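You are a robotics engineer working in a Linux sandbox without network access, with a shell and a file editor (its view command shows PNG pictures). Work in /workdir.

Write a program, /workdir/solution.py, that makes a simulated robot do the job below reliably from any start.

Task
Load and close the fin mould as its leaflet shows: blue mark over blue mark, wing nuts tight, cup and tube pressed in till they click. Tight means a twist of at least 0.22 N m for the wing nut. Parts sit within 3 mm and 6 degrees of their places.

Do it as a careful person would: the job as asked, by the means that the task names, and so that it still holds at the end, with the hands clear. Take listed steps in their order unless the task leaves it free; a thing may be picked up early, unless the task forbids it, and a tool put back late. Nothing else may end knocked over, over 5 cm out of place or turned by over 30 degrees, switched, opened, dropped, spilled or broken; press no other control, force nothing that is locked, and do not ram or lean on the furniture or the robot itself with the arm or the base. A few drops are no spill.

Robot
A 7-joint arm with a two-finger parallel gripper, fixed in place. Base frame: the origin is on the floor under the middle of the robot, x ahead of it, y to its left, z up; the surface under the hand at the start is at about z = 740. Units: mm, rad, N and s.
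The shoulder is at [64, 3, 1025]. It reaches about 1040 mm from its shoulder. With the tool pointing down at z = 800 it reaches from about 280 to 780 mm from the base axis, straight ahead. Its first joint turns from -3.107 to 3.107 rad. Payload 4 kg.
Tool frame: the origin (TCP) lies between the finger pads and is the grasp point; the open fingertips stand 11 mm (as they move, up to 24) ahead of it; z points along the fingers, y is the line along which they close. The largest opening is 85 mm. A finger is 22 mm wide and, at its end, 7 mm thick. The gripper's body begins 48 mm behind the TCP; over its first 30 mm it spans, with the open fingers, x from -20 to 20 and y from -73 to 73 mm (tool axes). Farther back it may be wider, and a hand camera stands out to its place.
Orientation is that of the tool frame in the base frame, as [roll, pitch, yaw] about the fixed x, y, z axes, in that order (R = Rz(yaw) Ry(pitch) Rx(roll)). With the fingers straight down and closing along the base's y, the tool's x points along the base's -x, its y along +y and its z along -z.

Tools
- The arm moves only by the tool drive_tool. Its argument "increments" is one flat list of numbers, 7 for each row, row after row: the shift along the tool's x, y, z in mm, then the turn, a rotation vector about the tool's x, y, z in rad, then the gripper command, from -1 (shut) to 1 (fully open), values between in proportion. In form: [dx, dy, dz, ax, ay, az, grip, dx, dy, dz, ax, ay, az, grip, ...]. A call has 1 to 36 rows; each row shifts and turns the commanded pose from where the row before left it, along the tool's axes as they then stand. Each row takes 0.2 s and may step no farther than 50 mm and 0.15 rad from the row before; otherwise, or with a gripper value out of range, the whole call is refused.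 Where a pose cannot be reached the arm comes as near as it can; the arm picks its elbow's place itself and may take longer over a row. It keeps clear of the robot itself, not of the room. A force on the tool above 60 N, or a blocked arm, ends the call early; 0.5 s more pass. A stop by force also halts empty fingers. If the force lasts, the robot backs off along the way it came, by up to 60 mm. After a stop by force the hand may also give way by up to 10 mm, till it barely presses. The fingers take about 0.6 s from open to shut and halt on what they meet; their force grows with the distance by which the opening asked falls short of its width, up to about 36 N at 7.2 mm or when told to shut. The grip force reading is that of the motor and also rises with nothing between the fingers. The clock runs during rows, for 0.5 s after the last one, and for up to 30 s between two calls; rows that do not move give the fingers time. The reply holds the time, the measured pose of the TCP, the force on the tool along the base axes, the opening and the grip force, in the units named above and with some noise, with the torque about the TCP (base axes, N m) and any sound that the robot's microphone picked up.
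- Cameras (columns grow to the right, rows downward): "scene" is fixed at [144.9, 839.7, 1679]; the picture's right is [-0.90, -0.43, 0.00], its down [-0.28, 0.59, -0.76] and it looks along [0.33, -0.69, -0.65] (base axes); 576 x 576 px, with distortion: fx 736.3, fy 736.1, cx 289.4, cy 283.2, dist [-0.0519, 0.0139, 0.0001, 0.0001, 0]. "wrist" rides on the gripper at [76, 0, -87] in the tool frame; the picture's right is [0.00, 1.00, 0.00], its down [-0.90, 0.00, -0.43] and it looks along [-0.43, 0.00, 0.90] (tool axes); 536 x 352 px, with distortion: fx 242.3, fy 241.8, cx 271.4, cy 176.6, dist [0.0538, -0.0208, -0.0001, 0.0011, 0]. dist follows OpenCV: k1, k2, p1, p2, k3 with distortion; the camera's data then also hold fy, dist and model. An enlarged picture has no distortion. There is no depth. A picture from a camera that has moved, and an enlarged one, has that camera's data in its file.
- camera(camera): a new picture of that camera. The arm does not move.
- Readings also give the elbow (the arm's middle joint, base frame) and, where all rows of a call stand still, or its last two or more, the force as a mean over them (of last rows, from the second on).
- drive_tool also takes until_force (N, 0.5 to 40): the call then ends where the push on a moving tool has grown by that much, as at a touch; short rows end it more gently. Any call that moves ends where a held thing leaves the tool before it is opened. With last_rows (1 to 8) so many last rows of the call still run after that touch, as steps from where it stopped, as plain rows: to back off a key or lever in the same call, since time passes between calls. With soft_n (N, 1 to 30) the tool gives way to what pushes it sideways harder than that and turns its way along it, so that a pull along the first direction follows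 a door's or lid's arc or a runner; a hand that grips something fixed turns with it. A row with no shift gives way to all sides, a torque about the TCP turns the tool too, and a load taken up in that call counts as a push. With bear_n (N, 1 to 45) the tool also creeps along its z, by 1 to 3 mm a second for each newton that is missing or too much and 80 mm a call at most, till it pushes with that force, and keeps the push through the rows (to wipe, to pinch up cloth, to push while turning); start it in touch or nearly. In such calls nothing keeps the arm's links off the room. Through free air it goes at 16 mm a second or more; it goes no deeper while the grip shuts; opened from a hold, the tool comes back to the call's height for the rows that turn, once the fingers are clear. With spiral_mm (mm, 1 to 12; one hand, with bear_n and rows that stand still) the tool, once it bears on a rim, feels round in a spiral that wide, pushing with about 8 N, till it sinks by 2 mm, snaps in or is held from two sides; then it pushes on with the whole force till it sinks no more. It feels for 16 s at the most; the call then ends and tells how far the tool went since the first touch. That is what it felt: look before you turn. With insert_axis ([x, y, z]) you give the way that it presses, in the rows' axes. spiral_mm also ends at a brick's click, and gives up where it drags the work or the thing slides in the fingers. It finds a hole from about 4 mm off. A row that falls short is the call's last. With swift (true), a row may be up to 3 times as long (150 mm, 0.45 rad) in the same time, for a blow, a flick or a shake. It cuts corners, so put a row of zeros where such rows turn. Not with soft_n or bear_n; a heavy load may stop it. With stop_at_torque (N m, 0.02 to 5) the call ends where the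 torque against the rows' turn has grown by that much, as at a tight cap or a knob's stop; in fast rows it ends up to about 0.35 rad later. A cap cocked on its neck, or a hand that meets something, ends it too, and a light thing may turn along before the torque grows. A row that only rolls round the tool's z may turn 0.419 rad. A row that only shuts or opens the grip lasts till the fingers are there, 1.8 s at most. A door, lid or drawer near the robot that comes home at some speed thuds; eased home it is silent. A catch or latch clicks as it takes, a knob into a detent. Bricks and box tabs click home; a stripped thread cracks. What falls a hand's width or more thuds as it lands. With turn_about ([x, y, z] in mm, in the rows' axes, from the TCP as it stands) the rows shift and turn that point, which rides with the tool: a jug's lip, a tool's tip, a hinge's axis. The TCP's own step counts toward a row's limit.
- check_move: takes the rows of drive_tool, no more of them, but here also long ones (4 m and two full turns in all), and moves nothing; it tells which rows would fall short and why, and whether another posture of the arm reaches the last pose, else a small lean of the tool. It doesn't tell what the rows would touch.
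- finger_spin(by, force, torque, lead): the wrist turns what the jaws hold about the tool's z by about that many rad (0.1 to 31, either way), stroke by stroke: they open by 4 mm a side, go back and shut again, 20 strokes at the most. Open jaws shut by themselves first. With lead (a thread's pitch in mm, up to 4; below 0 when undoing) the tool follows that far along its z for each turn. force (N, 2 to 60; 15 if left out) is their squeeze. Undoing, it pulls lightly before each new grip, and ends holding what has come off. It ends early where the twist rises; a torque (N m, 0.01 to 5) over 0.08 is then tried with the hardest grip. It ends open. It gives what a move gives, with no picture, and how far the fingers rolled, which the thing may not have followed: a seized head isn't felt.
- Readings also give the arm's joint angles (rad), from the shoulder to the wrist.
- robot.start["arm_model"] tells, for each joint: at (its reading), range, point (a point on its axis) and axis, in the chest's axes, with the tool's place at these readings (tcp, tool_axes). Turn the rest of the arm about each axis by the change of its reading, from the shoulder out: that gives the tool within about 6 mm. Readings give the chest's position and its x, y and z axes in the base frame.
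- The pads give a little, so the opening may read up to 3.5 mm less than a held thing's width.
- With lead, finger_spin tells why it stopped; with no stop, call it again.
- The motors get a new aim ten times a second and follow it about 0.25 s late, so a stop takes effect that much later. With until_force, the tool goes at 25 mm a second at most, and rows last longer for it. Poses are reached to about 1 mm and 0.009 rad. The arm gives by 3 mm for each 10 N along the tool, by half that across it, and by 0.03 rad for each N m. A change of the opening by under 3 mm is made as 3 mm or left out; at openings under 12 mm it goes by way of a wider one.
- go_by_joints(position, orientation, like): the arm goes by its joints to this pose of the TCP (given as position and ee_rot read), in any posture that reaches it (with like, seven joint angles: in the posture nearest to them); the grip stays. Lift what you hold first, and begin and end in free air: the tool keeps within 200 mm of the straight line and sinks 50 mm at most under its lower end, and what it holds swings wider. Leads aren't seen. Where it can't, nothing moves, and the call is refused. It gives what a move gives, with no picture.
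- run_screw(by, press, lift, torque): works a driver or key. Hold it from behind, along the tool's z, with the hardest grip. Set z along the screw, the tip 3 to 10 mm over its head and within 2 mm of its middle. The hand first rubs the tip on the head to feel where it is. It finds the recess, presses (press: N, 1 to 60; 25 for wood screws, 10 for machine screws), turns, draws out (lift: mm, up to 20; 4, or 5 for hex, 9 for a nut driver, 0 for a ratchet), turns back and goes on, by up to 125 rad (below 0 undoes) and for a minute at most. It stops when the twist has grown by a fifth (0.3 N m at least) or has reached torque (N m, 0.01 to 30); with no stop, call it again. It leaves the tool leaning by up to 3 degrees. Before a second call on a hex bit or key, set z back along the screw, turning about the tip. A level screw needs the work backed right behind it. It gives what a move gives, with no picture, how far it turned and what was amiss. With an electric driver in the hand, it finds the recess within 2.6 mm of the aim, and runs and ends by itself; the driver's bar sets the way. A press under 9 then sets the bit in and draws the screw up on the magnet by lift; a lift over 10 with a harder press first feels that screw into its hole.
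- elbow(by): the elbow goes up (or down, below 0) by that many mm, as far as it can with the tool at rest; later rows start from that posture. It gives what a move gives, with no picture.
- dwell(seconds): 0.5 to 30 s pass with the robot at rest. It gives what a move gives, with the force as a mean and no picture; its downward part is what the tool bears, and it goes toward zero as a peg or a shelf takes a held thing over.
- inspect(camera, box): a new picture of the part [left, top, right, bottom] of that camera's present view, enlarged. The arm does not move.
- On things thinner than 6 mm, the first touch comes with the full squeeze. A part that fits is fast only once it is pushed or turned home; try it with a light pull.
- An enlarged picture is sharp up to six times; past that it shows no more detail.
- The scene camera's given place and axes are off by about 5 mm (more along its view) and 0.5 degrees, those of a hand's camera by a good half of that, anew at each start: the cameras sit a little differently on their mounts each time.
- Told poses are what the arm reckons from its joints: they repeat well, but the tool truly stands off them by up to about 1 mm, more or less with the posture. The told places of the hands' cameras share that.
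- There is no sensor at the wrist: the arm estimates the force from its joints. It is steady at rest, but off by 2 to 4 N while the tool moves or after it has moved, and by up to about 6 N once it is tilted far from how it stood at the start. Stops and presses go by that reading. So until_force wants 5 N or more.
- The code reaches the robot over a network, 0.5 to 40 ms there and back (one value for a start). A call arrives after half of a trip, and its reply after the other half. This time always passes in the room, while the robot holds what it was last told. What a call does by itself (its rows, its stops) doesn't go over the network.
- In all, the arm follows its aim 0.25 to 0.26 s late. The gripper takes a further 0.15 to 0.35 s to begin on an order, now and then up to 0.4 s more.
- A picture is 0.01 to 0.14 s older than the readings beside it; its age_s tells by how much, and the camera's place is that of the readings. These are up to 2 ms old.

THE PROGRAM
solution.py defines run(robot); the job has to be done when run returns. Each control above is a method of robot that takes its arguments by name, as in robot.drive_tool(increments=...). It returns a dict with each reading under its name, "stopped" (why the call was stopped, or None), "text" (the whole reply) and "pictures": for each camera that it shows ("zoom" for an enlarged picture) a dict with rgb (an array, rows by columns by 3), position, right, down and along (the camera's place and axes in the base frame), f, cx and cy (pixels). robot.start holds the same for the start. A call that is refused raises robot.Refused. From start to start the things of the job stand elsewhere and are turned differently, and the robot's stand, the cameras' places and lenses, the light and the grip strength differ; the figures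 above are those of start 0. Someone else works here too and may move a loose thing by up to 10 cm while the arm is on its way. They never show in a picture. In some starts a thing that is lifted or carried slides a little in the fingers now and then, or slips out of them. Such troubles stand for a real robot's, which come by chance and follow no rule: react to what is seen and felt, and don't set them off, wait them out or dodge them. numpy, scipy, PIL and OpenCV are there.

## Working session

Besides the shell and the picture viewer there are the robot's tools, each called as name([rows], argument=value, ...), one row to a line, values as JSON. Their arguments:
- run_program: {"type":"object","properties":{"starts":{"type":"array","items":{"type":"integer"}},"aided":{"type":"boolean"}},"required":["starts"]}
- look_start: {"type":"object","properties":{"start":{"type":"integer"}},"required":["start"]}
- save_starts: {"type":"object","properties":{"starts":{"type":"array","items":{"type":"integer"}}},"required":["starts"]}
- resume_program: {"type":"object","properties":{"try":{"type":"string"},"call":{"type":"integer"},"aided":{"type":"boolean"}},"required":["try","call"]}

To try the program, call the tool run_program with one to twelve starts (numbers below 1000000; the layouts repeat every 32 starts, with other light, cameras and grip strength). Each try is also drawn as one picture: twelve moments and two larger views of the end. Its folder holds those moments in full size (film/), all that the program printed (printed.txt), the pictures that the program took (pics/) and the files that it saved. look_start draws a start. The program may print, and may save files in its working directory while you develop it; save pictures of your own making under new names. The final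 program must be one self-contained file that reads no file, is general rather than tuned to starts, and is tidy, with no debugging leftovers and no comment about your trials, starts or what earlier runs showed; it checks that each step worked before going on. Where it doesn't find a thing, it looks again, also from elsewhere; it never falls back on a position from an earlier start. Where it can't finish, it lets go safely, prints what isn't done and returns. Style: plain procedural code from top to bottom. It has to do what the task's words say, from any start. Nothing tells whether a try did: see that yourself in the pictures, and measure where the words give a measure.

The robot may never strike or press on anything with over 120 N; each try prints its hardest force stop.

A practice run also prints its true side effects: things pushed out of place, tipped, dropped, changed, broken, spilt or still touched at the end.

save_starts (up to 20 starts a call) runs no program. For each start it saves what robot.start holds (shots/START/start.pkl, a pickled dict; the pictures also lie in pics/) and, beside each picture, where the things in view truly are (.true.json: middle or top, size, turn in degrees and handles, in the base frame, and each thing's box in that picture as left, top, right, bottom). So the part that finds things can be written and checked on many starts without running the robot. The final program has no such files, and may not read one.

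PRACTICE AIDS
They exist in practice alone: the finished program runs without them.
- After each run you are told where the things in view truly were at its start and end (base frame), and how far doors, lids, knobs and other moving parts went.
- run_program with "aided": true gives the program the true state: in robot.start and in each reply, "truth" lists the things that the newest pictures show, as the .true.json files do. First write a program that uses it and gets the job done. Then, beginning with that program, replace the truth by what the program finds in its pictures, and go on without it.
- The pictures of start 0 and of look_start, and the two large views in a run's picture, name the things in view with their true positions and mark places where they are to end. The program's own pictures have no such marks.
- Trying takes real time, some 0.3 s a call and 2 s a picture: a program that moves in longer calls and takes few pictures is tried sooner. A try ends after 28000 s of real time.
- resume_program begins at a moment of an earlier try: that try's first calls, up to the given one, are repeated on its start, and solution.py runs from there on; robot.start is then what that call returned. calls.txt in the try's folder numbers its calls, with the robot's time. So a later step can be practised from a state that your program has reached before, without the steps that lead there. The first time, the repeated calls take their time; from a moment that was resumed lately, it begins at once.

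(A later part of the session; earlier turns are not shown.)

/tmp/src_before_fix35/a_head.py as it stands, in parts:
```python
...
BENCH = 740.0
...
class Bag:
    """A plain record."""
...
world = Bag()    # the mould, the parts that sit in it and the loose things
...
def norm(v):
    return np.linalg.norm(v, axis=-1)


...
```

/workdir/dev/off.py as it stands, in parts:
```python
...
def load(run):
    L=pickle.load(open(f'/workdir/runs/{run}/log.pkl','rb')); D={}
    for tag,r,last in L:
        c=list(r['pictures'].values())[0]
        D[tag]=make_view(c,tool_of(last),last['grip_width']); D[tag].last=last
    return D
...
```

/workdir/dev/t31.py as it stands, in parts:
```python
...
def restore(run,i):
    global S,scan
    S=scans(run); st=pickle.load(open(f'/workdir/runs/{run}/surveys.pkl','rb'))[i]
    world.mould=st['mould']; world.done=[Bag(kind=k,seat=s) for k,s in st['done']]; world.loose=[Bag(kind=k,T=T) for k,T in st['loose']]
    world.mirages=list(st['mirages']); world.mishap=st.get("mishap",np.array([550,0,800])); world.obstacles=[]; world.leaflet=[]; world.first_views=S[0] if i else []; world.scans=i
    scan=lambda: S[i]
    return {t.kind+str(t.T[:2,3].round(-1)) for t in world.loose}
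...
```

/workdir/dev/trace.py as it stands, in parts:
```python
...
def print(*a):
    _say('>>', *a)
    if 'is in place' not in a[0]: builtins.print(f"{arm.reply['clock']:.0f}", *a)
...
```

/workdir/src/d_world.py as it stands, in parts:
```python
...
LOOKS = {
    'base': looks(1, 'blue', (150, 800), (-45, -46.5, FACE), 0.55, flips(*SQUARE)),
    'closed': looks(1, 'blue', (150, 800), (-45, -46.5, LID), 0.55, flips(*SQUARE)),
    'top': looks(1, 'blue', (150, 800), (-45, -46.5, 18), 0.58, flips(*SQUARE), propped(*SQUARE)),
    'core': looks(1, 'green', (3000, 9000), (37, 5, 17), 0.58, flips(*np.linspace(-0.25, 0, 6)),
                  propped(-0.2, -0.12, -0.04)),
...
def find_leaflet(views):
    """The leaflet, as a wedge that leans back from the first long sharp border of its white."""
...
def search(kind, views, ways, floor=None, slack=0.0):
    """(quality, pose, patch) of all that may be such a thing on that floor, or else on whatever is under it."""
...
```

```bash
cd /workdir && sleep 60; cat /tmp/r1.txt | tail -n +16 | cut -c1-200 | head -8; cat > dev/t54.py <<'E'
import sys; args=sys.argv[1:]; sys.argv=sys.argv[:1]
exec(open('/workdir/dev/t31.py').read())
for d in sorted(glob.glob(args[0])):
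    run=d.split('/')[-1]
    L=pickle.load(open(d+'/log.pkl','rb')); e=[e for e in L if e['loose'] and sum(k=='bush' for k,_ in e['loose'])==2][0]
    restore(run,0); world.mould=e['mould']; world.loose=[Bag(kind=k,T=T) for k,T in e['loose'] if k not in ('bush','dowel')]
    world.leaflet=find_leaflet(S[0])
    fits=sorted(search('bush',S[0],LOOKS['bush'].rests[0],BENCH),key=lambda f:-f[0])
    ref=[T[:3,3] for k,T in e['loose'] if k=='bush']
    print(run,[(round(f[0],2),round(min(norm(f[1][:3,3]-r) for r in ref))) for f in fits[:4]],flush=True)
E
(OMP_NUM_THREADS=1 python3 dev/t54.py '/workdir/runs/02[56]_*' > /tmp/r3.txt 2>&1 &) ; OMP_NUM_THREADS=1 timeout 500 python3 dev/t54.py '/workdir/runs/03[124]_*' > /tmp/r4.txt 2>&1; cat /tmp/r3.txt /tmp/r4.txt | sed 's/np.float64//g'
```

```text
034_start74 1 dowel OK  [0.] ['[429,-93,740 h-65 z98 t0]'] [([472.0, -195.0, 758.0], 0), ([429.0, -93.0, 758.0], 0)] others []
034_start74 2 dowel BAD [6.] ['[431,-84,744 h-3 z-0 t67]'] [([447.0, -84.0, 745.0], 90), ([500.0, -47.0, 776.0], 0)] others []
034_start74 4 bush OK  [1.] ['[505,-10,774 h-46 z-5 t0]'] [([505.0, -9.0, 783.0], 0), ([503.0, -136.0, 749.0], 0)] others []
034_start74 5 bush OK  [1.] ['[540,-40,775 h-2 z-168 t0]'] [([525.0, -5.0, 774.0], 0), ([539.0, -39.0, 783.0], 0)] others []
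034_start74 6 core OK  [1.] ['[407,95,749 h-34 z179 t18]'] [([443.0, 70.0, 770.0], 18)] others []
034_start74 7 top OK  [0.] ['[504,249,740 h-4 z-68 t0]'] [([504.0, 249.0, 764.0], 0)] others []
034_start74 8 nut OK  [2.] ['[688,-54,757 h-3 z39 t0]'] [([686.0, -53.0, 769.0], 0), ([678.0, 150.0, 751.0], 0)] others []
034_start74 14 cup OK  [3.] ['[583,-159,753 h63 z-28 t90]'] [([599.0, -167.0, 755.0], 90)] others []
025_start10 [((0.88), 0), ((0.88), 0), ((0.87), 0)]
025_start11 [((0.9), 0), ((0.85), 0), ((0.84), 0)]
025_start12 [((0.87), 0), ((0.87), 0)]
025_start13 [((0.85), 0), ((0.82), 0)]
025_start14 [((0.88), 0), ((0.88), 0), ((0.87), 0), ((0.87), 0)]
025_start15 [((0.9), 0), ((0.9), 0)]
025_start3 [((0.92), 0), ((0.85), 0)]
025_start4 [((0.91), 0), ((0.84), 0)]
025_start5 [((0.91), 0), ((0.9), 0)]
025_start6 [((0.91), 0), ((0.89), 0)]
025_start7 [((0.89), 0), ((0.84), 0), ((0.84), 0)]
025_start8 [((0.82), 0), ((0.82), 0)]
026_start0 [((0.83), 0), ((0.83), 0), ((0.8), 0)]
026_start1 [((0.85), 0), ((0.85), 0), ((0.85), 0), ((0.79), 0)]
026_start12 [((0.87), 0), ((0.87), 0)]
026_start14 [((0.88), 0), ((0.88), 0), ((0.86), 0), ((0.86), 0)]
026_start16 [((0.88), 0), ((0.83), 0), ((0.82), 0)]
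026_start17 [((0.85), 0), ((0.85), 0), ((0.85), 0)]
026_start18 [((0.89), 0), ((0.87), 0)]
026_start19 [((0.87), 0), ((0.85), 0), ((0.73), 2)]
026_start2 [((0.89), 0), ((0.82), 0)]
026_start44 [((0.88), 0), ((0.87), 0), ((0.87), 0)]
026_start46 [((0.88), 0), ((0.88), 0), ((0.88), 0)]
026_start9 [((0.86), 0), ((0.86), 0), ((0.86), 0)]
031_start1 [((0.85), 0), ((0.84), 0), ((0.78), 0), ((0.77), 0)]
031_start14 [((0.88), 0), ((0.88), 0), ((0.85), 0), ((0.84), 0)]
031_start17 [((0.85), 0), ((0.85), 0), ((0.85), 0)]
031_start18 [((0.89), 0), ((0.86), 0)]
031_start2 [((0.91), 0), ((0.9), 0), ((0.82), 0)]
031_start35 [((0.89), 0), ((0.79), 0)]
031_start37 [((0.91), 0), ((0.9), 0)]
031_start39 [((0.91), 0), ((0.86), 0), ((0.85), 0)]
031_start42 [((0.9), 0), ((0.86), 0), ((0.86), 0)]
031_start44 [((0.87), 0), ((0.86), 0), ((0.86), 0)]
031_start45 [((0.83), 0), ((0.79), 0)]
031_start51 [((0.86), 0), ((0.85), 1), ((0.83), 0), ((0.83), 0)]
032_start2 [((0.9), 0), ((0.9), 0), ((0.81), 0)]
032_start32 [((0.81), 0), ((0.8), 0), ((0.78), 0)]
032_start33 [((0.86), 0), ((0.86), 0), ((0.86), 0), ((0.84), 0)]
032_start36 [((0.92), 0), ((0.84), 0)]
032_start37 [((0.92), 0), ((0.9), 0)]
032_start38 [((0.9), 0), ((0.9), 0)]
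032_start40 [((0.83), 0), ((0.82), 0)]
032_start41 [((0.89), 0), ((0.87), 0)]
032_start43 [((0.89), 0), ((0.83), 0), ((0.83), 0)]
032_start45 [((0.82), 0), ((0.8), 0)]
032_start47 [((0.9), 0), ((0.9), 0)]
032_start51 [((0.87), 0), ((0.87), 0), ((0.85), 0), ((0.85), 0)]
034_start67 [((0.9), 0), ((0.9), 0), ((0.82), 0)]
034_start69 [((0.91), 0), ((0.88), 0)]
034_start74 [((0.9), 0), ((0.86), 0), ((0.86), 0), ((0.86), 0)]
034_start77 [((0.81), 0), ((0.79), 0), ((0.58), 3)]
034_start80 [((0.87), 0), ((0.87), 0), ((0.83), 0), ((0.83), 0)]
034_start82 [((0.89), 0), ((0.86), 0)]
```

```bash
cd /workdir && cat src/b_shapes.py src/c_fit.py; ./build.sh; awk 'length>120{print FILENAME": "FNR": "length}' solution.py; python3 -m pyflakes solution.py 2>&1 | head; grep -n "#" solution.py | grep -v -- "-----"
```

```text
# ---------------------------------------------------------------- shapes

def shape(solids, marks=(), spacing=2.0):
    """A thing as convex solids and closed lines on their faces."""
    corners = np.vstack(solids)
    planes = [np.unique(ConvexHull(solid).equations.round(4), axis=0) for solid in solids]
    middle = (corners.min(0) + corners.max(0)) / 2
    return Bag(solids=solids, marks=[along(mark, spacing) for mark in marks], planes=planes,
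               spacing=spacing, corners=corners, middle=middle, radius=norm(corners - middle).max())


DOWEL_HOLES = [(-90, 36), (90, 36)]
STUDS = [(-94, -8), (94, -8)]
PINS = [(-47, 12), (-47, -14)]
CUP_HOLE = (-50, -8)
VENT = (52, 13)
FACE, FLOOR, LID = 34.0, 25.5, 52.0    # over the bench: the base's face, its cavity, the top's face
BLUE_MARK = (-60, -30), (-52, -41)
FIN = [(-18, 28.9), (108.5, 26.5), (114, 17.8), (104.2, 2.2), (78.8, -13.8), (37.5, -26), (-18, -29)]
WING = [(7, 2.5), (15.6, 7), (21.1, 14.8), (19.6, 21.2), (14.8, 21.5), (7, 11)]
PLATE, FLANGE = ((-109.8, 109.8), (-54.8, 54.8)), ((-122, 122), (-73, 73))
HANDLE = (-23.5, 29.2), (-9, 9)


def stud_solids(foot):
    return [lathe((4, foot), (4, 59), (3.03, 60), x=x, y=y) for x, y in STUDS]


def pin_solids(foot):
    return [lathe((3, foot), (3, 36), (1.56, 39.4), x=x, y=y) for x, y in PINS]


def cavity_walls():
    """The base above the cavity's floor, as the piece beyond each side of the cavity."""
    plate = rectangle(*PLATE, 0)[:, :2].astype(np.float32)
    rim = np.array(FIN) + np.mean(PINS, 0)
    walls = []
    for a, b in zip(rim, np.roll(rim, -1, 0)):
        way = 300 * unit(b - a)
        beyond = np.float32([a - way, b + way, b + way + way[::-1] * (-1, 1), a - way + way[::-1] * (-1, 1)])
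        outline = cv2.intersectConvexConvex(plate, beyond)[1][:, 0]
        walls.append(np.vstack([level(outline, FLOOR - 1), level(outline, FACE)]))
    return walls


def top_marks(z):
    return ([rectangle(*PLATE, z), rectangle(*BLUE_MARK, z)]
            + [circle(5.1, z - 0.4, *CUP_HOLE), circle(4.1, z - 0.4, *VENT)]
            + [circle(5.15, z - 1.1, x, y) for x, y in DOWEL_HOLES + STUDS])


SHAPES = {
    'base': shape(
        [block(*FLANGE, (0, 12)), block(*PLATE, (12, FACE))] + stud_solids(FACE) + pin_solids(FACE),
        [rectangle(*FLANGE, 12), rectangle(*PLATE, FACE), rectangle(*BLUE_MARK, FACE)]
        + [circle(5.2, FACE - 0.8, x, y) for x, y in DOWEL_HOLES]
        + [circle(3.03, 60, x, y) for x, y in STUDS] + [circle(1.56, 39.4, x, y) for x, y in PINS], spacing=5),
    'hollow': shape(
        [block(*FLANGE, (0, 12)), block(*PLATE, (12, FLOOR))] + cavity_walls() + stud_solids(FACE) + pin_solids(FLOOR)),
    'closed': shape(
        [block(*FLANGE, (0, 12)), block(*PLATE, (12, LID)), block(*HANDLE, (LID, LID + 30))] + stud_solids(LID),
        [rectangle(*FLANGE, 12)] + top_marks(LID), spacing=5),
    'top': shape([block(*PLATE, (0, 18)), block(*HANDLE, (18, 48))], top_marks(18), spacing=5),
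    'core': shape(
        [np.vstack([level(FIN, 0), level(FIN, 17)])],
        [circle(7.5, z, 0, y) for y in (-13, 13) for z in (0.9, 16.1)], spacing=4),
    'dowel': shape(
        [lathe((3.55, 0), (5, 4), (5, 32), (3.55, 36))], [circle(3.55, 0), circle(3.55, 36)], spacing=2.5),
    'bush': shape(
        [lathe((6.95, 0.4), (6.95, 16.6))], [circle(r, z) for r in (4.15, 6.5) for z in (0, 17)]),
    'nut': shape(
        [lathe((11.5, 0), (11.5, 2.6)), lathe((7.5, 2.6), (7.5, 10.8))]
        + [np.array([(side * x, y, z) for x, z in WING for y in (-1.5, 1.5)]) for side in (-1, 1)],
        [circle(4.8, 11), circle(7.1, 11), circle(4.8, 0)]),
    'cup': shape(
        [lathe((15.2, 8), (16, 8.8), (16, 39.7), (15.7, 40)), lathe((4.4, 0), (4.85, 0.5), (4.85, 8))],
        [circle(13.7, 40), circle(3, 0)]),
    'tube': shape(
        [lathe((6.5, 8), (6.5, 49.5), (6, 50)), lathe((3.4, 0), (3.85, 0.5), (3.85, 8))],
        [circle(3.95, 50)], spacing=2.5),
    'block': shape(
        [block((-98, 98), (-24, 24), (0, 18))], [circle(5.5, 17.5, x) for x in (-73, -28, 74)], spacing=5),
}


def tip(width):
    """How far the fingertips stand ahead of the TCP at this opening."""
    return np.sqrt(57.15 ** 2 - (width / 2 - 5.5) ** 2) - 32.5


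def hand_boxes(width):
    """The hand in the tool frame as boxes: fingers first, then its body, camera and wrist."""
    y, z = width / 2, tip(width)
    finger = [((-11, 11), (y, y + 7), (z - 38, z)),
              ((-8, 8), (y + 7, y + 14.5), (z - 38, z - 2)),
              ((-14, 14), (y + 7, y + 23), (z - 38, z - 22)),
              ((-19, 19), (min(y, 12), y + 32), (z - 65, z - 38))]
    other = [(xs, (-ys[1], -ys[0]), zs) for xs, ys, zs in finger]
    wide = max(y + 32, 64)
    return finger + other + [
        ((-20, 20), (-wide, wide), (-85, -48)), ((-38, 38), (-45, 45), (-140, -72)),
        ((-46, 46), (-46, 46), (-360, -140)), ((63, 101), (-14, 14), (-118, -81)),
        ((40, 90), (-48, 48), (-170, -135)), ((-66, -38), (-20, 20), (-150, -95))]


# ---------------------------------------------------------------- pictures and fitting

OPPONENT = np.array([[0.33, 0.33, 0.33], [1.9, -1.9, 0], [0.95, 0.95, -1.9]], np.float32)


def make_view(picture, tool, width, held=()):
    """A picture with its camera, and with the fingers and held thing that hide parts of it."""
    fingers = shape([block(*box) + block(*[(-1, 1)] * 3) for box in hand_boxes(width)[:9]])
    return Bag(rgb=picture['rgb'], told=tool @ lens.nominal, f=picture['f'],
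               centre=np.array([picture['cx'], picture['cy']]), size=np.array(picture['rgb'].shape[1::-1]),
               screens=[(fingers, tool), *held], masks={})


@lru_cache(14)
def tones(view):
    """Brightness as a share of the light round about, and two colour differences as shares of brightness."""
    image = cv2.GaussianBlur(cv2.transform(view.rgb.astype(np.float32), OPPONENT), (0, 0), 1.0)
    light = image[..., 0]
    return image / np.dstack([cv2.blur(light, (61, 61)) + 20, light + 25, light + 25])


def camera_of(view):
    return view.told @ lens.mount


def project(view, points):
    seen = apply(inv(camera_of(view)), points)
    return view.centre + view.f * lens.scale * seen[..., :2] / np.maximum(seen[..., 2:], 1)


def cast(view, pixels, z):
    """Where the rays through these pixels meet the level z."""
    C = camera_of(view)
    flat = (np.asarray(pixels, float) - view.centre) / (view.f * lens.scale)
    rays = flat @ C[:3, :2].T + C[:3, 2]
    return C[:3, 3] + rays * (z - C[2, 3]) / rays[..., 2:]


def within(view, pixels, border=3):
    return ((pixels > border) & (pixels < view.size - 1 - border)).all(-1)


def pixels_per_mm(view, point):
    return view.f / max(apply(inv(view.told), point)[2], 50)


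def sample(image, pixels):
    return cv2.remap(image, pixels.astype(np.float32), None, cv2.INTER_LINEAR, borderMode=cv2.BORDER_REPLICATE)


def hidden(eye, points, screens):
    """Which points lie behind or inside any solid of the screens."""
    gone = np.zeros(len(points), bool)
    for form, T in screens:
        back = inv(T)
        start, ends = apply(back, eye), apply(back, points)
        for planes in form.planes:
            a = planes[:, :3] @ start + planes[:, 3] + 0.15
            b = ends @ planes[:, :3].T + planes[:, 3] + 0.15
            crossing = a / np.where(a == b, 1e-9, a - b)
            enter = np.where(a > b, crossing, 0).max(1)
            leave = np.where(a < b, crossing, 2).min(1)
            gone |= (enter < leave) & (norm(ends - start) * (1 - enter) > 2.5)
    return gone


def edges(form, T, view, screens=()):
    """Points on the edges that a shape at T shows in the view, and the edges' normals there."""
    eye = camera_of(view)[:3, 3]
    lines = list(form.marks)
    for solid in form.solids:
        hull = cv2.convexHull(project(view, apply(T, solid)).astype(np.float32), returnPoints=False)
        lines.append(along(solid[hull.ravel()], form.spacing))
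    points = apply(T, np.vstack([line[0] for line in lines]))
    ways = np.vstack([line[1] for line in lines]) @ T[:3, :3].T
    pixels = project(view, points)
    normals = unit(project(view, points + 0.1 * ways) - pixels)[:, ::-1] * (1, -1)
    shown = within(view, pixels)
    shown[shown] = ~hidden(eye, points[shown], [(form, T), *view.screens, *screens])
    return points[shown], normals[shown]


@lru_cache(24)
def edge_field(view, blur):
    """Strength (0 to 1) and doubled direction of the colour edges, seen at this scale in pixels."""
    smooth = cv2.GaussianBlur(tones(view), (0, 0), blur) if blur > 1 else tones(view)
    right, down = (cv2.Sobel(smooth, -1, *order, ksize=1, scale=blur / 2) for order in ((1, 0), (0, 1)))
    xx, yy, xy = (np.einsum('ijk,ijk->ij', a, b) for a, b in ((right, right), (down, down), (right, down)))
    return np.dstack([xx - yy, 2 * xy]) / (xx + yy + 0.025 ** 2)[..., None]


def agreement(form, T, views, shifts, blur, screens=()):
    """How well the pictures show the shape's edges (about 0 to 1), for each shift of T."""
    total, count = np.zeros(len(shifts)), 0
    for view in views:
        points, normals = edges(form, T, view, screens)
        if len(points):
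            field = edge_field(view, max(1.0, round(2 * blur * pixels_per_mm(view, points[0])) / 2))
            doubled = np.stack([normals[:, 0] ** 2 - normals[:, 1] ** 2, 2 * normals.prod(1)], 1)
            total += np.einsum('spc,pc->s', sample(field, project(view, points + shifts[:, None])), doubled)
            count += len(points)
    return total / (count + 10)


def quality(form, T, views, screens=()):
    return agreement(form, T, views, np.zeros((1, 3)), 0.35, screens)[0]


def slide_search(form, guesses, views, reach, step, screens=()):
    """Each guess, slid sideways to where it agrees best with the pictures; the best come first."""
    line = np.arange(-reach, reach + step / 2, step)
    shifts = block(line, line, [0])
    found = []
    for T in guesses:
        scores = agreement(form, T, views, shifts, 0.6 * step, screens) - 0.004 * norm(shifts)
        found.append((scores.max(), pose(shifts[scores.argmax()]) @ T))
    return [T for _, T in sorted(found, key=lambda item: -item[0])]


def snap(view, points, normals, window):
    """Offset in pixels from each point to the nearest strong edge along its normal, and a weight."""
    reach = max(window * pixels_per_mm(view, points[0]), 2.0)
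    steps = np.linspace(-reach, reach, 2 * int(min(reach, 12) * 2) + 1)
    lines = project(view, points)[:, None] + steps[None, :, None] * normals[:, None]
    half = normals[:, None] * max(0.75, reach / 12)
    slope = norm(sample(tones(view), lines + half) - sample(tones(view), lines - half))
    peaks = (slope[:, 1:-1] >= slope[:, :-2]) & (slope[:, 1:-1] > slope[:, 2:])
    best = (peaks * np.sqrt(slope[:, 1:-1]) * np.exp(-(steps[1:-1] / reach) ** 2)).argmax(1)
    rows = np.arange(len(points))
    a, b, c = (slope[rows, best + k] for k in range(3))
    offset = steps[best + 1] + (steps[1] - steps[0]) * (a - c) / np.minimum(2 * (a - 2 * b + c), -1e-6)
    return offset, peaks[rows, best] * b ** 2 / (b ** 2 + 0.06 ** 2)


def refine(form, T, views, leeway, windows=(2, 1.2, 0.7, 0.5), screens=(), axes=np.eye(3), calibrate=False):
    """Fit the pose T of a shape to the pictures.

    leeway tells how far it may be off along and about the axes.
    With calibrate, the camera's mount and focal length are fitted too.
    """
    pivot = pose(apply(T, form.middle))
    pivot[:3, :3] = np.transpose(axes)
    leeway = np.array([*leeway, *([4, 4, 4, 0.01, 0.01, 0.01, 0.01] if calibrate else [])]) + 1e-6
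    mount, scale = lens.mount, lens.scale

    def motion(x):
        if calibrate:
            lens.mount, lens.scale = mount @ pose(x[6:9], x[9:12]), scale * (1 + x[12])
        return pivot @ pose(x[:3], x[3:6]) @ inv(pivot)

    x = np.zeros(len(leeway))
    for window in windows:
        M = motion(x)
        pairs = []
        for view in views:
            points, normals = edges(form, M @ T, view, screens)
            if len(points):
                offset, weight = snap(view, points, normals, window)
                goal = project(view, points) + offset[:, None] * normals
                pairs.append((view, apply(inv(M), points), normals / pixels_per_mm(view, points[0]), goal, weight))
        if not pairs:
            break

        def misses(x):
            M = motion(x)
            return np.concatenate([((project(view, apply(M, points)) - goal) * normals).sum(1)
                                   for view, points, normals, goal, _ in pairs])

        weight = np.concatenate([pair[4] for pair in pairs])
        miss = misses(x)
        slopes = np.stack([misses(x + nudge) - miss for nudge in np.diag(leeway * 1e-3)], 1) * 1e3
        step = np.zeros(len(x))
        for _ in range(5):
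            trust = weight / (1 + ((miss + slopes @ step) / (0.4 * window)) ** 2) / 0.6 ** 2
            step = -np.linalg.solve(slopes.T * trust @ slopes + np.eye(len(x)), slopes.T @ (trust * miss) + x / leeway)
        x = x + step * leeway
    return motion(x) @ T
1682 solution.py
python3.13: No module named pyflakes
29:arm = Bag()      # the robot, its last reading, the grip command and what it holds
30:lens = Bag()     # the correction of the hand camera's mount and focal length
31:world = Bag()    # the mould, the parts that sit in it and the loose things
139:FACE, FLOOR, LID = 34.0, 25.5, 52.0    # over the bench: the base's face, its cavity, the top's face
1401:LEAD = 1.25 / (2 * np.pi)    # of the studs' thread, for each rad
```

run_program(starts=[68,70,75,79])

```text
start 68: the program ran to its end; ended at 791 s after 550 calls; force stops 0; side effects: none; picture: runs/035_start68/film.png
truly, at the start (base frame, mm): fin mould middle [473.0, 95.0, 770.0], turned 101.0 degrees; steel dowel middle [620.0, 238.0, 758.0], turned 83.0 degrees; steel dowel middle [521.0, -141.0, 758.0], turned 174.0 degrees; brass bush middle [629.0, 144.0, 749.0], turned -111.0 degrees; brass bush middle [466.0, -65.0, 749.0], turned 64.0 degrees; green fin core middle [456.0, -245.0, 749.0], turned -15.0 degrees; mould top middle [556.0, 408.0, 764.0], turned -78.0 degrees; wing nut middle [579.0, -217.0, 751.0], turned -158.0 degrees; wing nut middle [632.0, 92.0, 751.0], turned -146.0 degrees; red pouring cup middle [636.0, -5.0, 755.0], turned 102.0 degrees; white vent tube middle [655.0, -148.0, 775.0], turned -90.0 degrees; fin mould leaflet middle [843.0, -3.0, 873.0], turned -104.0 degrees; drilled block middle [655.0, -130.0, 749.0], turned -90.0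 degrees
truly, at the end (base frame, mm): fin mould middle [473.0, 94.0, 770.0], turned 101.0 degrees; steel dowel middle [421.0, 176.0, 776.0], turned 79.0 degrees; steel dowel middle [455.0, -1.0, 776.0], turned -113.0 degrees; mould top middle [473.0, 94.0, 798.0], turned 101.0 degrees; wing nut middle [463.0, 188.0, 803.0], turned -61.0 degrees; wing nut middle [499.0, 4.0, 803.0], turned -96.0 degrees; red pouring cup middle [491.0, 46.0, 804.0], turned 160.0 degrees; white vent tube middle [451.0, 142.0, 809.0], turned -43.0 degrees; drilled block middle [655.0, -130.0, 749.0], turned -90.0 degrees
truly, parts that move: brown mailer left inner wall turns from 90 (shut) to 0 (open) degrees: 0 at the start, 0 to 0 on the way, 0 at the end; brown mailer left wall top turns from 90 (shut) to 0 (open) degrees: 0 at the start, 0 to 0 on the way, 0 at the end; brown mailer left outer wall turns from 90 (shut) to 0 (open) degrees: -0 at the start, -0 to -0 on the way, -0 at the end; brown mailer left back ear turns from 90 (shut) to 0 (open) degrees: 0 at the start, 0 to 0 on the way, 0 at the end
The dowel is in place.
The dowel is in place.
The bush is in place.
The bush is in place.
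The core is in place.
The top is in place.
The nut is in place.
The nut is in place.
The cup is in place.
The tube is in place.
The mould is loaded and closed.

start 70: the program ran to its end; ended at 822 s after 578 calls; force stops 0; side effects: none; picture: runs/035_start70/film.png
truly, at the start (base frame, mm): fin mould middle [553.0, 96.0, 770.0], turned -16.0 degrees; steel dowel middle [647.0, -151.0, 758.0], turned 140.0 degrees; steel dowel middle [545.0, -85.0, 758.0], turned -110.0 degrees; brass bush middle [501.0, -327.0, 749.0], turned 176.0 degrees; brass bush middle [491.0, -361.0, 749.0], turned 107.0 degrees; green fin core middle [495.0, -207.0, 749.0], turned -133.0 degrees; mould top middle [516.0, 346.0, 764.0], turned -168.0 degrees; wing nut middle [800.0, -19.0, 751.0], turned 2.0 degrees; wing nut middle [629.0, -337.0, 751.0], turned 87.0 degrees; red pouring cup middle [759.0, -336.0, 755.0], turned 101.0 degrees; white vent tube middle [740.0, -222.0, 775.0], turned -83.0 degrees
truly, at the end (base frame, mm): fin mould middle [553.0, 96.0, 770.0], turned -16.0 degrees; steel dowel middle [649.0, 107.0, 776.0], turned 160.0 degrees; steel dowel middle [476.0, 156.0, 776.0], turned -94.0 degrees; mould top middle [553.0, 97.0, 798.0], turned -16.0 degrees; wing nut middle [460.0, 114.0, 803.0], turned 105.0 degrees; wing nut middle [641.0, 63.0, 803.0], turned -88.0 degrees; red pouring cup middle [502.0, 103.0, 804.0], turned -97.0 degrees; white vent tube middle [606.0, 96.0, 809.0], turned -66.0 degrees; fin mould leaflet middle [977.0, 74.0, 873.0], turned -92.0 degrees; drilled block middle [738.0, -205.0, 749.0], turned -83.0 degrees
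truly, parts that move: brown mailer left inner wall turns from 90 (shut) to 0 (open) degrees: 0 at the start, 0 to 0 on the way, 0 at the end; brown mailer left wall top turns from 90 (shut) to 0 (open) degrees: 0 at the start, 0 to 0 on the way, 0 at the end; brown mailer left outer wall turns from 90 (shut) to 0 (open) degrees: -0 at the start, -0 to -0 on the way, -0 at the end; brown mailer left lid wing turns from 90 (shut) to 0 (open) degrees: 0 at the start, 0 to 0 on the way, 0 at the end
The dowel is in place.
The dowel is in place.
The bush is in place.
The bush is in place.
The core is in place.
The top is in place.
The nut is in place.
The nut is in place.
The cup is in place.
The tube is in place.
The mould is loaded and closed.

start 75: the program ran to its end; ended at 798 s after 543 calls; force stops 0; side effects: none; picture: runs/035_start75/film.png
truly, at the start (base frame, mm): fin mould middle [502.0, 8.0, 770.0], turned -88.0 degrees; steel dowel middle [676.0, -17.0, 758.0], turned 72.0 degrees; steel dowel middle [374.0, -62.0, 758.0], turned -118.0 degrees; brass bush middle [477.0, -208.0, 749.0], turned 51.0 degrees; brass bush middle [626.0, 118.0, 749.0], turned -136.0 degrees; green fin core middle [387.0, -325.0, 749.0], turned -40.0 degrees; mould top middle [427.0, 326.0, 764.0], turned 74.0 degrees; wing nut middle [386.0, -219.0, 751.0], turned -81.0 degrees; wing nut middle [668.0, -189.0, 751.0], turned -72.0 degrees; red pouring cup middle [601.0, -363.0, 759.0], turned 3.0 degrees; white vent tube middle [598.0, -267.0, 775.0], turned -93.0 degrees
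truly, at the end (base frame, mm): fin mould middle [499.0, 8.0, 770.0], turned -88.0 degrees; steel dowel middle [533.0, 98.0, 776.0], turned 98.0 degrees; steel dowel middle [538.0, -81.0, 776.0], turned -145.0 degrees; mould top middle [499.0, 7.0, 798.0], turned -88.0 degrees; wing nut middle [489.0, 101.0, 803.0], turned 92.0 degrees; wing nut middle [494.0, -87.0, 803.0], turned 41.0 degrees; red pouring cup middle [490.0, 57.0, 804.0], turned -5.0 degrees; white vent tube middle [513.0, -44.0, 809.0], turned -77.0 degrees; drilled block middle [599.0, -249.0, 749.0], turned -93.0 degrees; fin mould leaflet middle [845.0, -49.0, 873.0], turned -83.0 degrees
truly, parts that move: brown mailer left inner wall turns from 90 (shut) to 0 (open) degrees: 0 at the start, 0 to 0 on the way, 0 at the end; brown mailer left lid wing turns from 90 (shut) to 0 (open) degrees: 0 at the start, 0 to 0 on the way, 0 at the end
The dowel is in place.
The dowel is in place.
The bush is in place.
The bush is in place.
The core is in place.
The top is in place.
The nut is in place.
The nut is in place.
The cup is in place.
The tube is in place.
The mould is loaded and closed.

start 79: the program ran to its end; ended at 991 s after 679 calls; force stops 0; side effects: none; picture: runs/035_start79/film.png
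truly, at the start (base frame, mm): fin mould middle [644.0, 105.0, 770.0], turned -179.0 degrees; steel dowel middle [634.0, -290.0, 758.0], turned -137.0 degrees; steel dowel middle [476.0, 9.0, 758.0], turned 109.0 degrees; brass bush middle [574.0, -259.0, 749.0], turned -90.0 degrees; brass bush middle [504.0, -167.0, 749.0], turned 67.0 degrees; green fin core middle [483.0, -277.0, 749.0], turned 80.0 degrees; mould top middle [667.0, 281.0, 764.0], turned 1.0 degrees; wing nut middle [677.0, -12.0, 751.0], turned 89.0 degrees; wing nut middle [551.0, -155.0, 751.0], turned 128.0 degrees; red pouring cup middle [449.0, -89.0, 755.0], turned -65.0 degrees; white vent tube middle [707.0, -259.0, 775.0], turned -80.0 degrees
truly, at the end (base frame, mm): fin mould middle [645.0, 105.0, 770.0], turned -180.0 degrees; steel dowel middle [555.0, 69.0, 776.0], turned 18.0 degrees; steel dowel middle [735.0, 70.0, 776.0], turned 79.0 degrees; mould top middle [645.0, 106.0, 798.0], turned -179.0 degrees; wing nut middle [738.0, 114.0, 803.0], turned -92.0 degrees; wing nut middle [550.0, 113.0, 803.0], turned -89.0 degrees; red pouring cup middle [695.0, 114.0, 804.0], turned 139.0 degrees; white vent tube middle [593.0, 92.0, 809.0], turned -106.0 degrees; fin mould leaflet middle [921.0, 30.0, 873.0], turned -98.0 degrees; drilled block middle [704.0, -241.0, 749.0], turned -80.0 degrees
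truly, parts that move: brown mailer left inner wall turns from 90 (shut) to 0 (open) degrees: 0 at the start, 0 to 0 on the way, 0 at the end; brown mailer left wall top turns from 90 (shut) to 0 (open) degrees: 0 at the start, 0 to 0 on the way, 0 at the end
The dowel is in place.
At the dowel: the dowel slipped out of the fingers
At the dowel: the dowel is not where it was
The dowel is in place.
The bush is in place.
The bush is in place.
The core is in place.
The top is in place.
The nut is in place.
The nut is in place.
The cup is in place.
The tube is in place.
The mould is loaded and closed.
```

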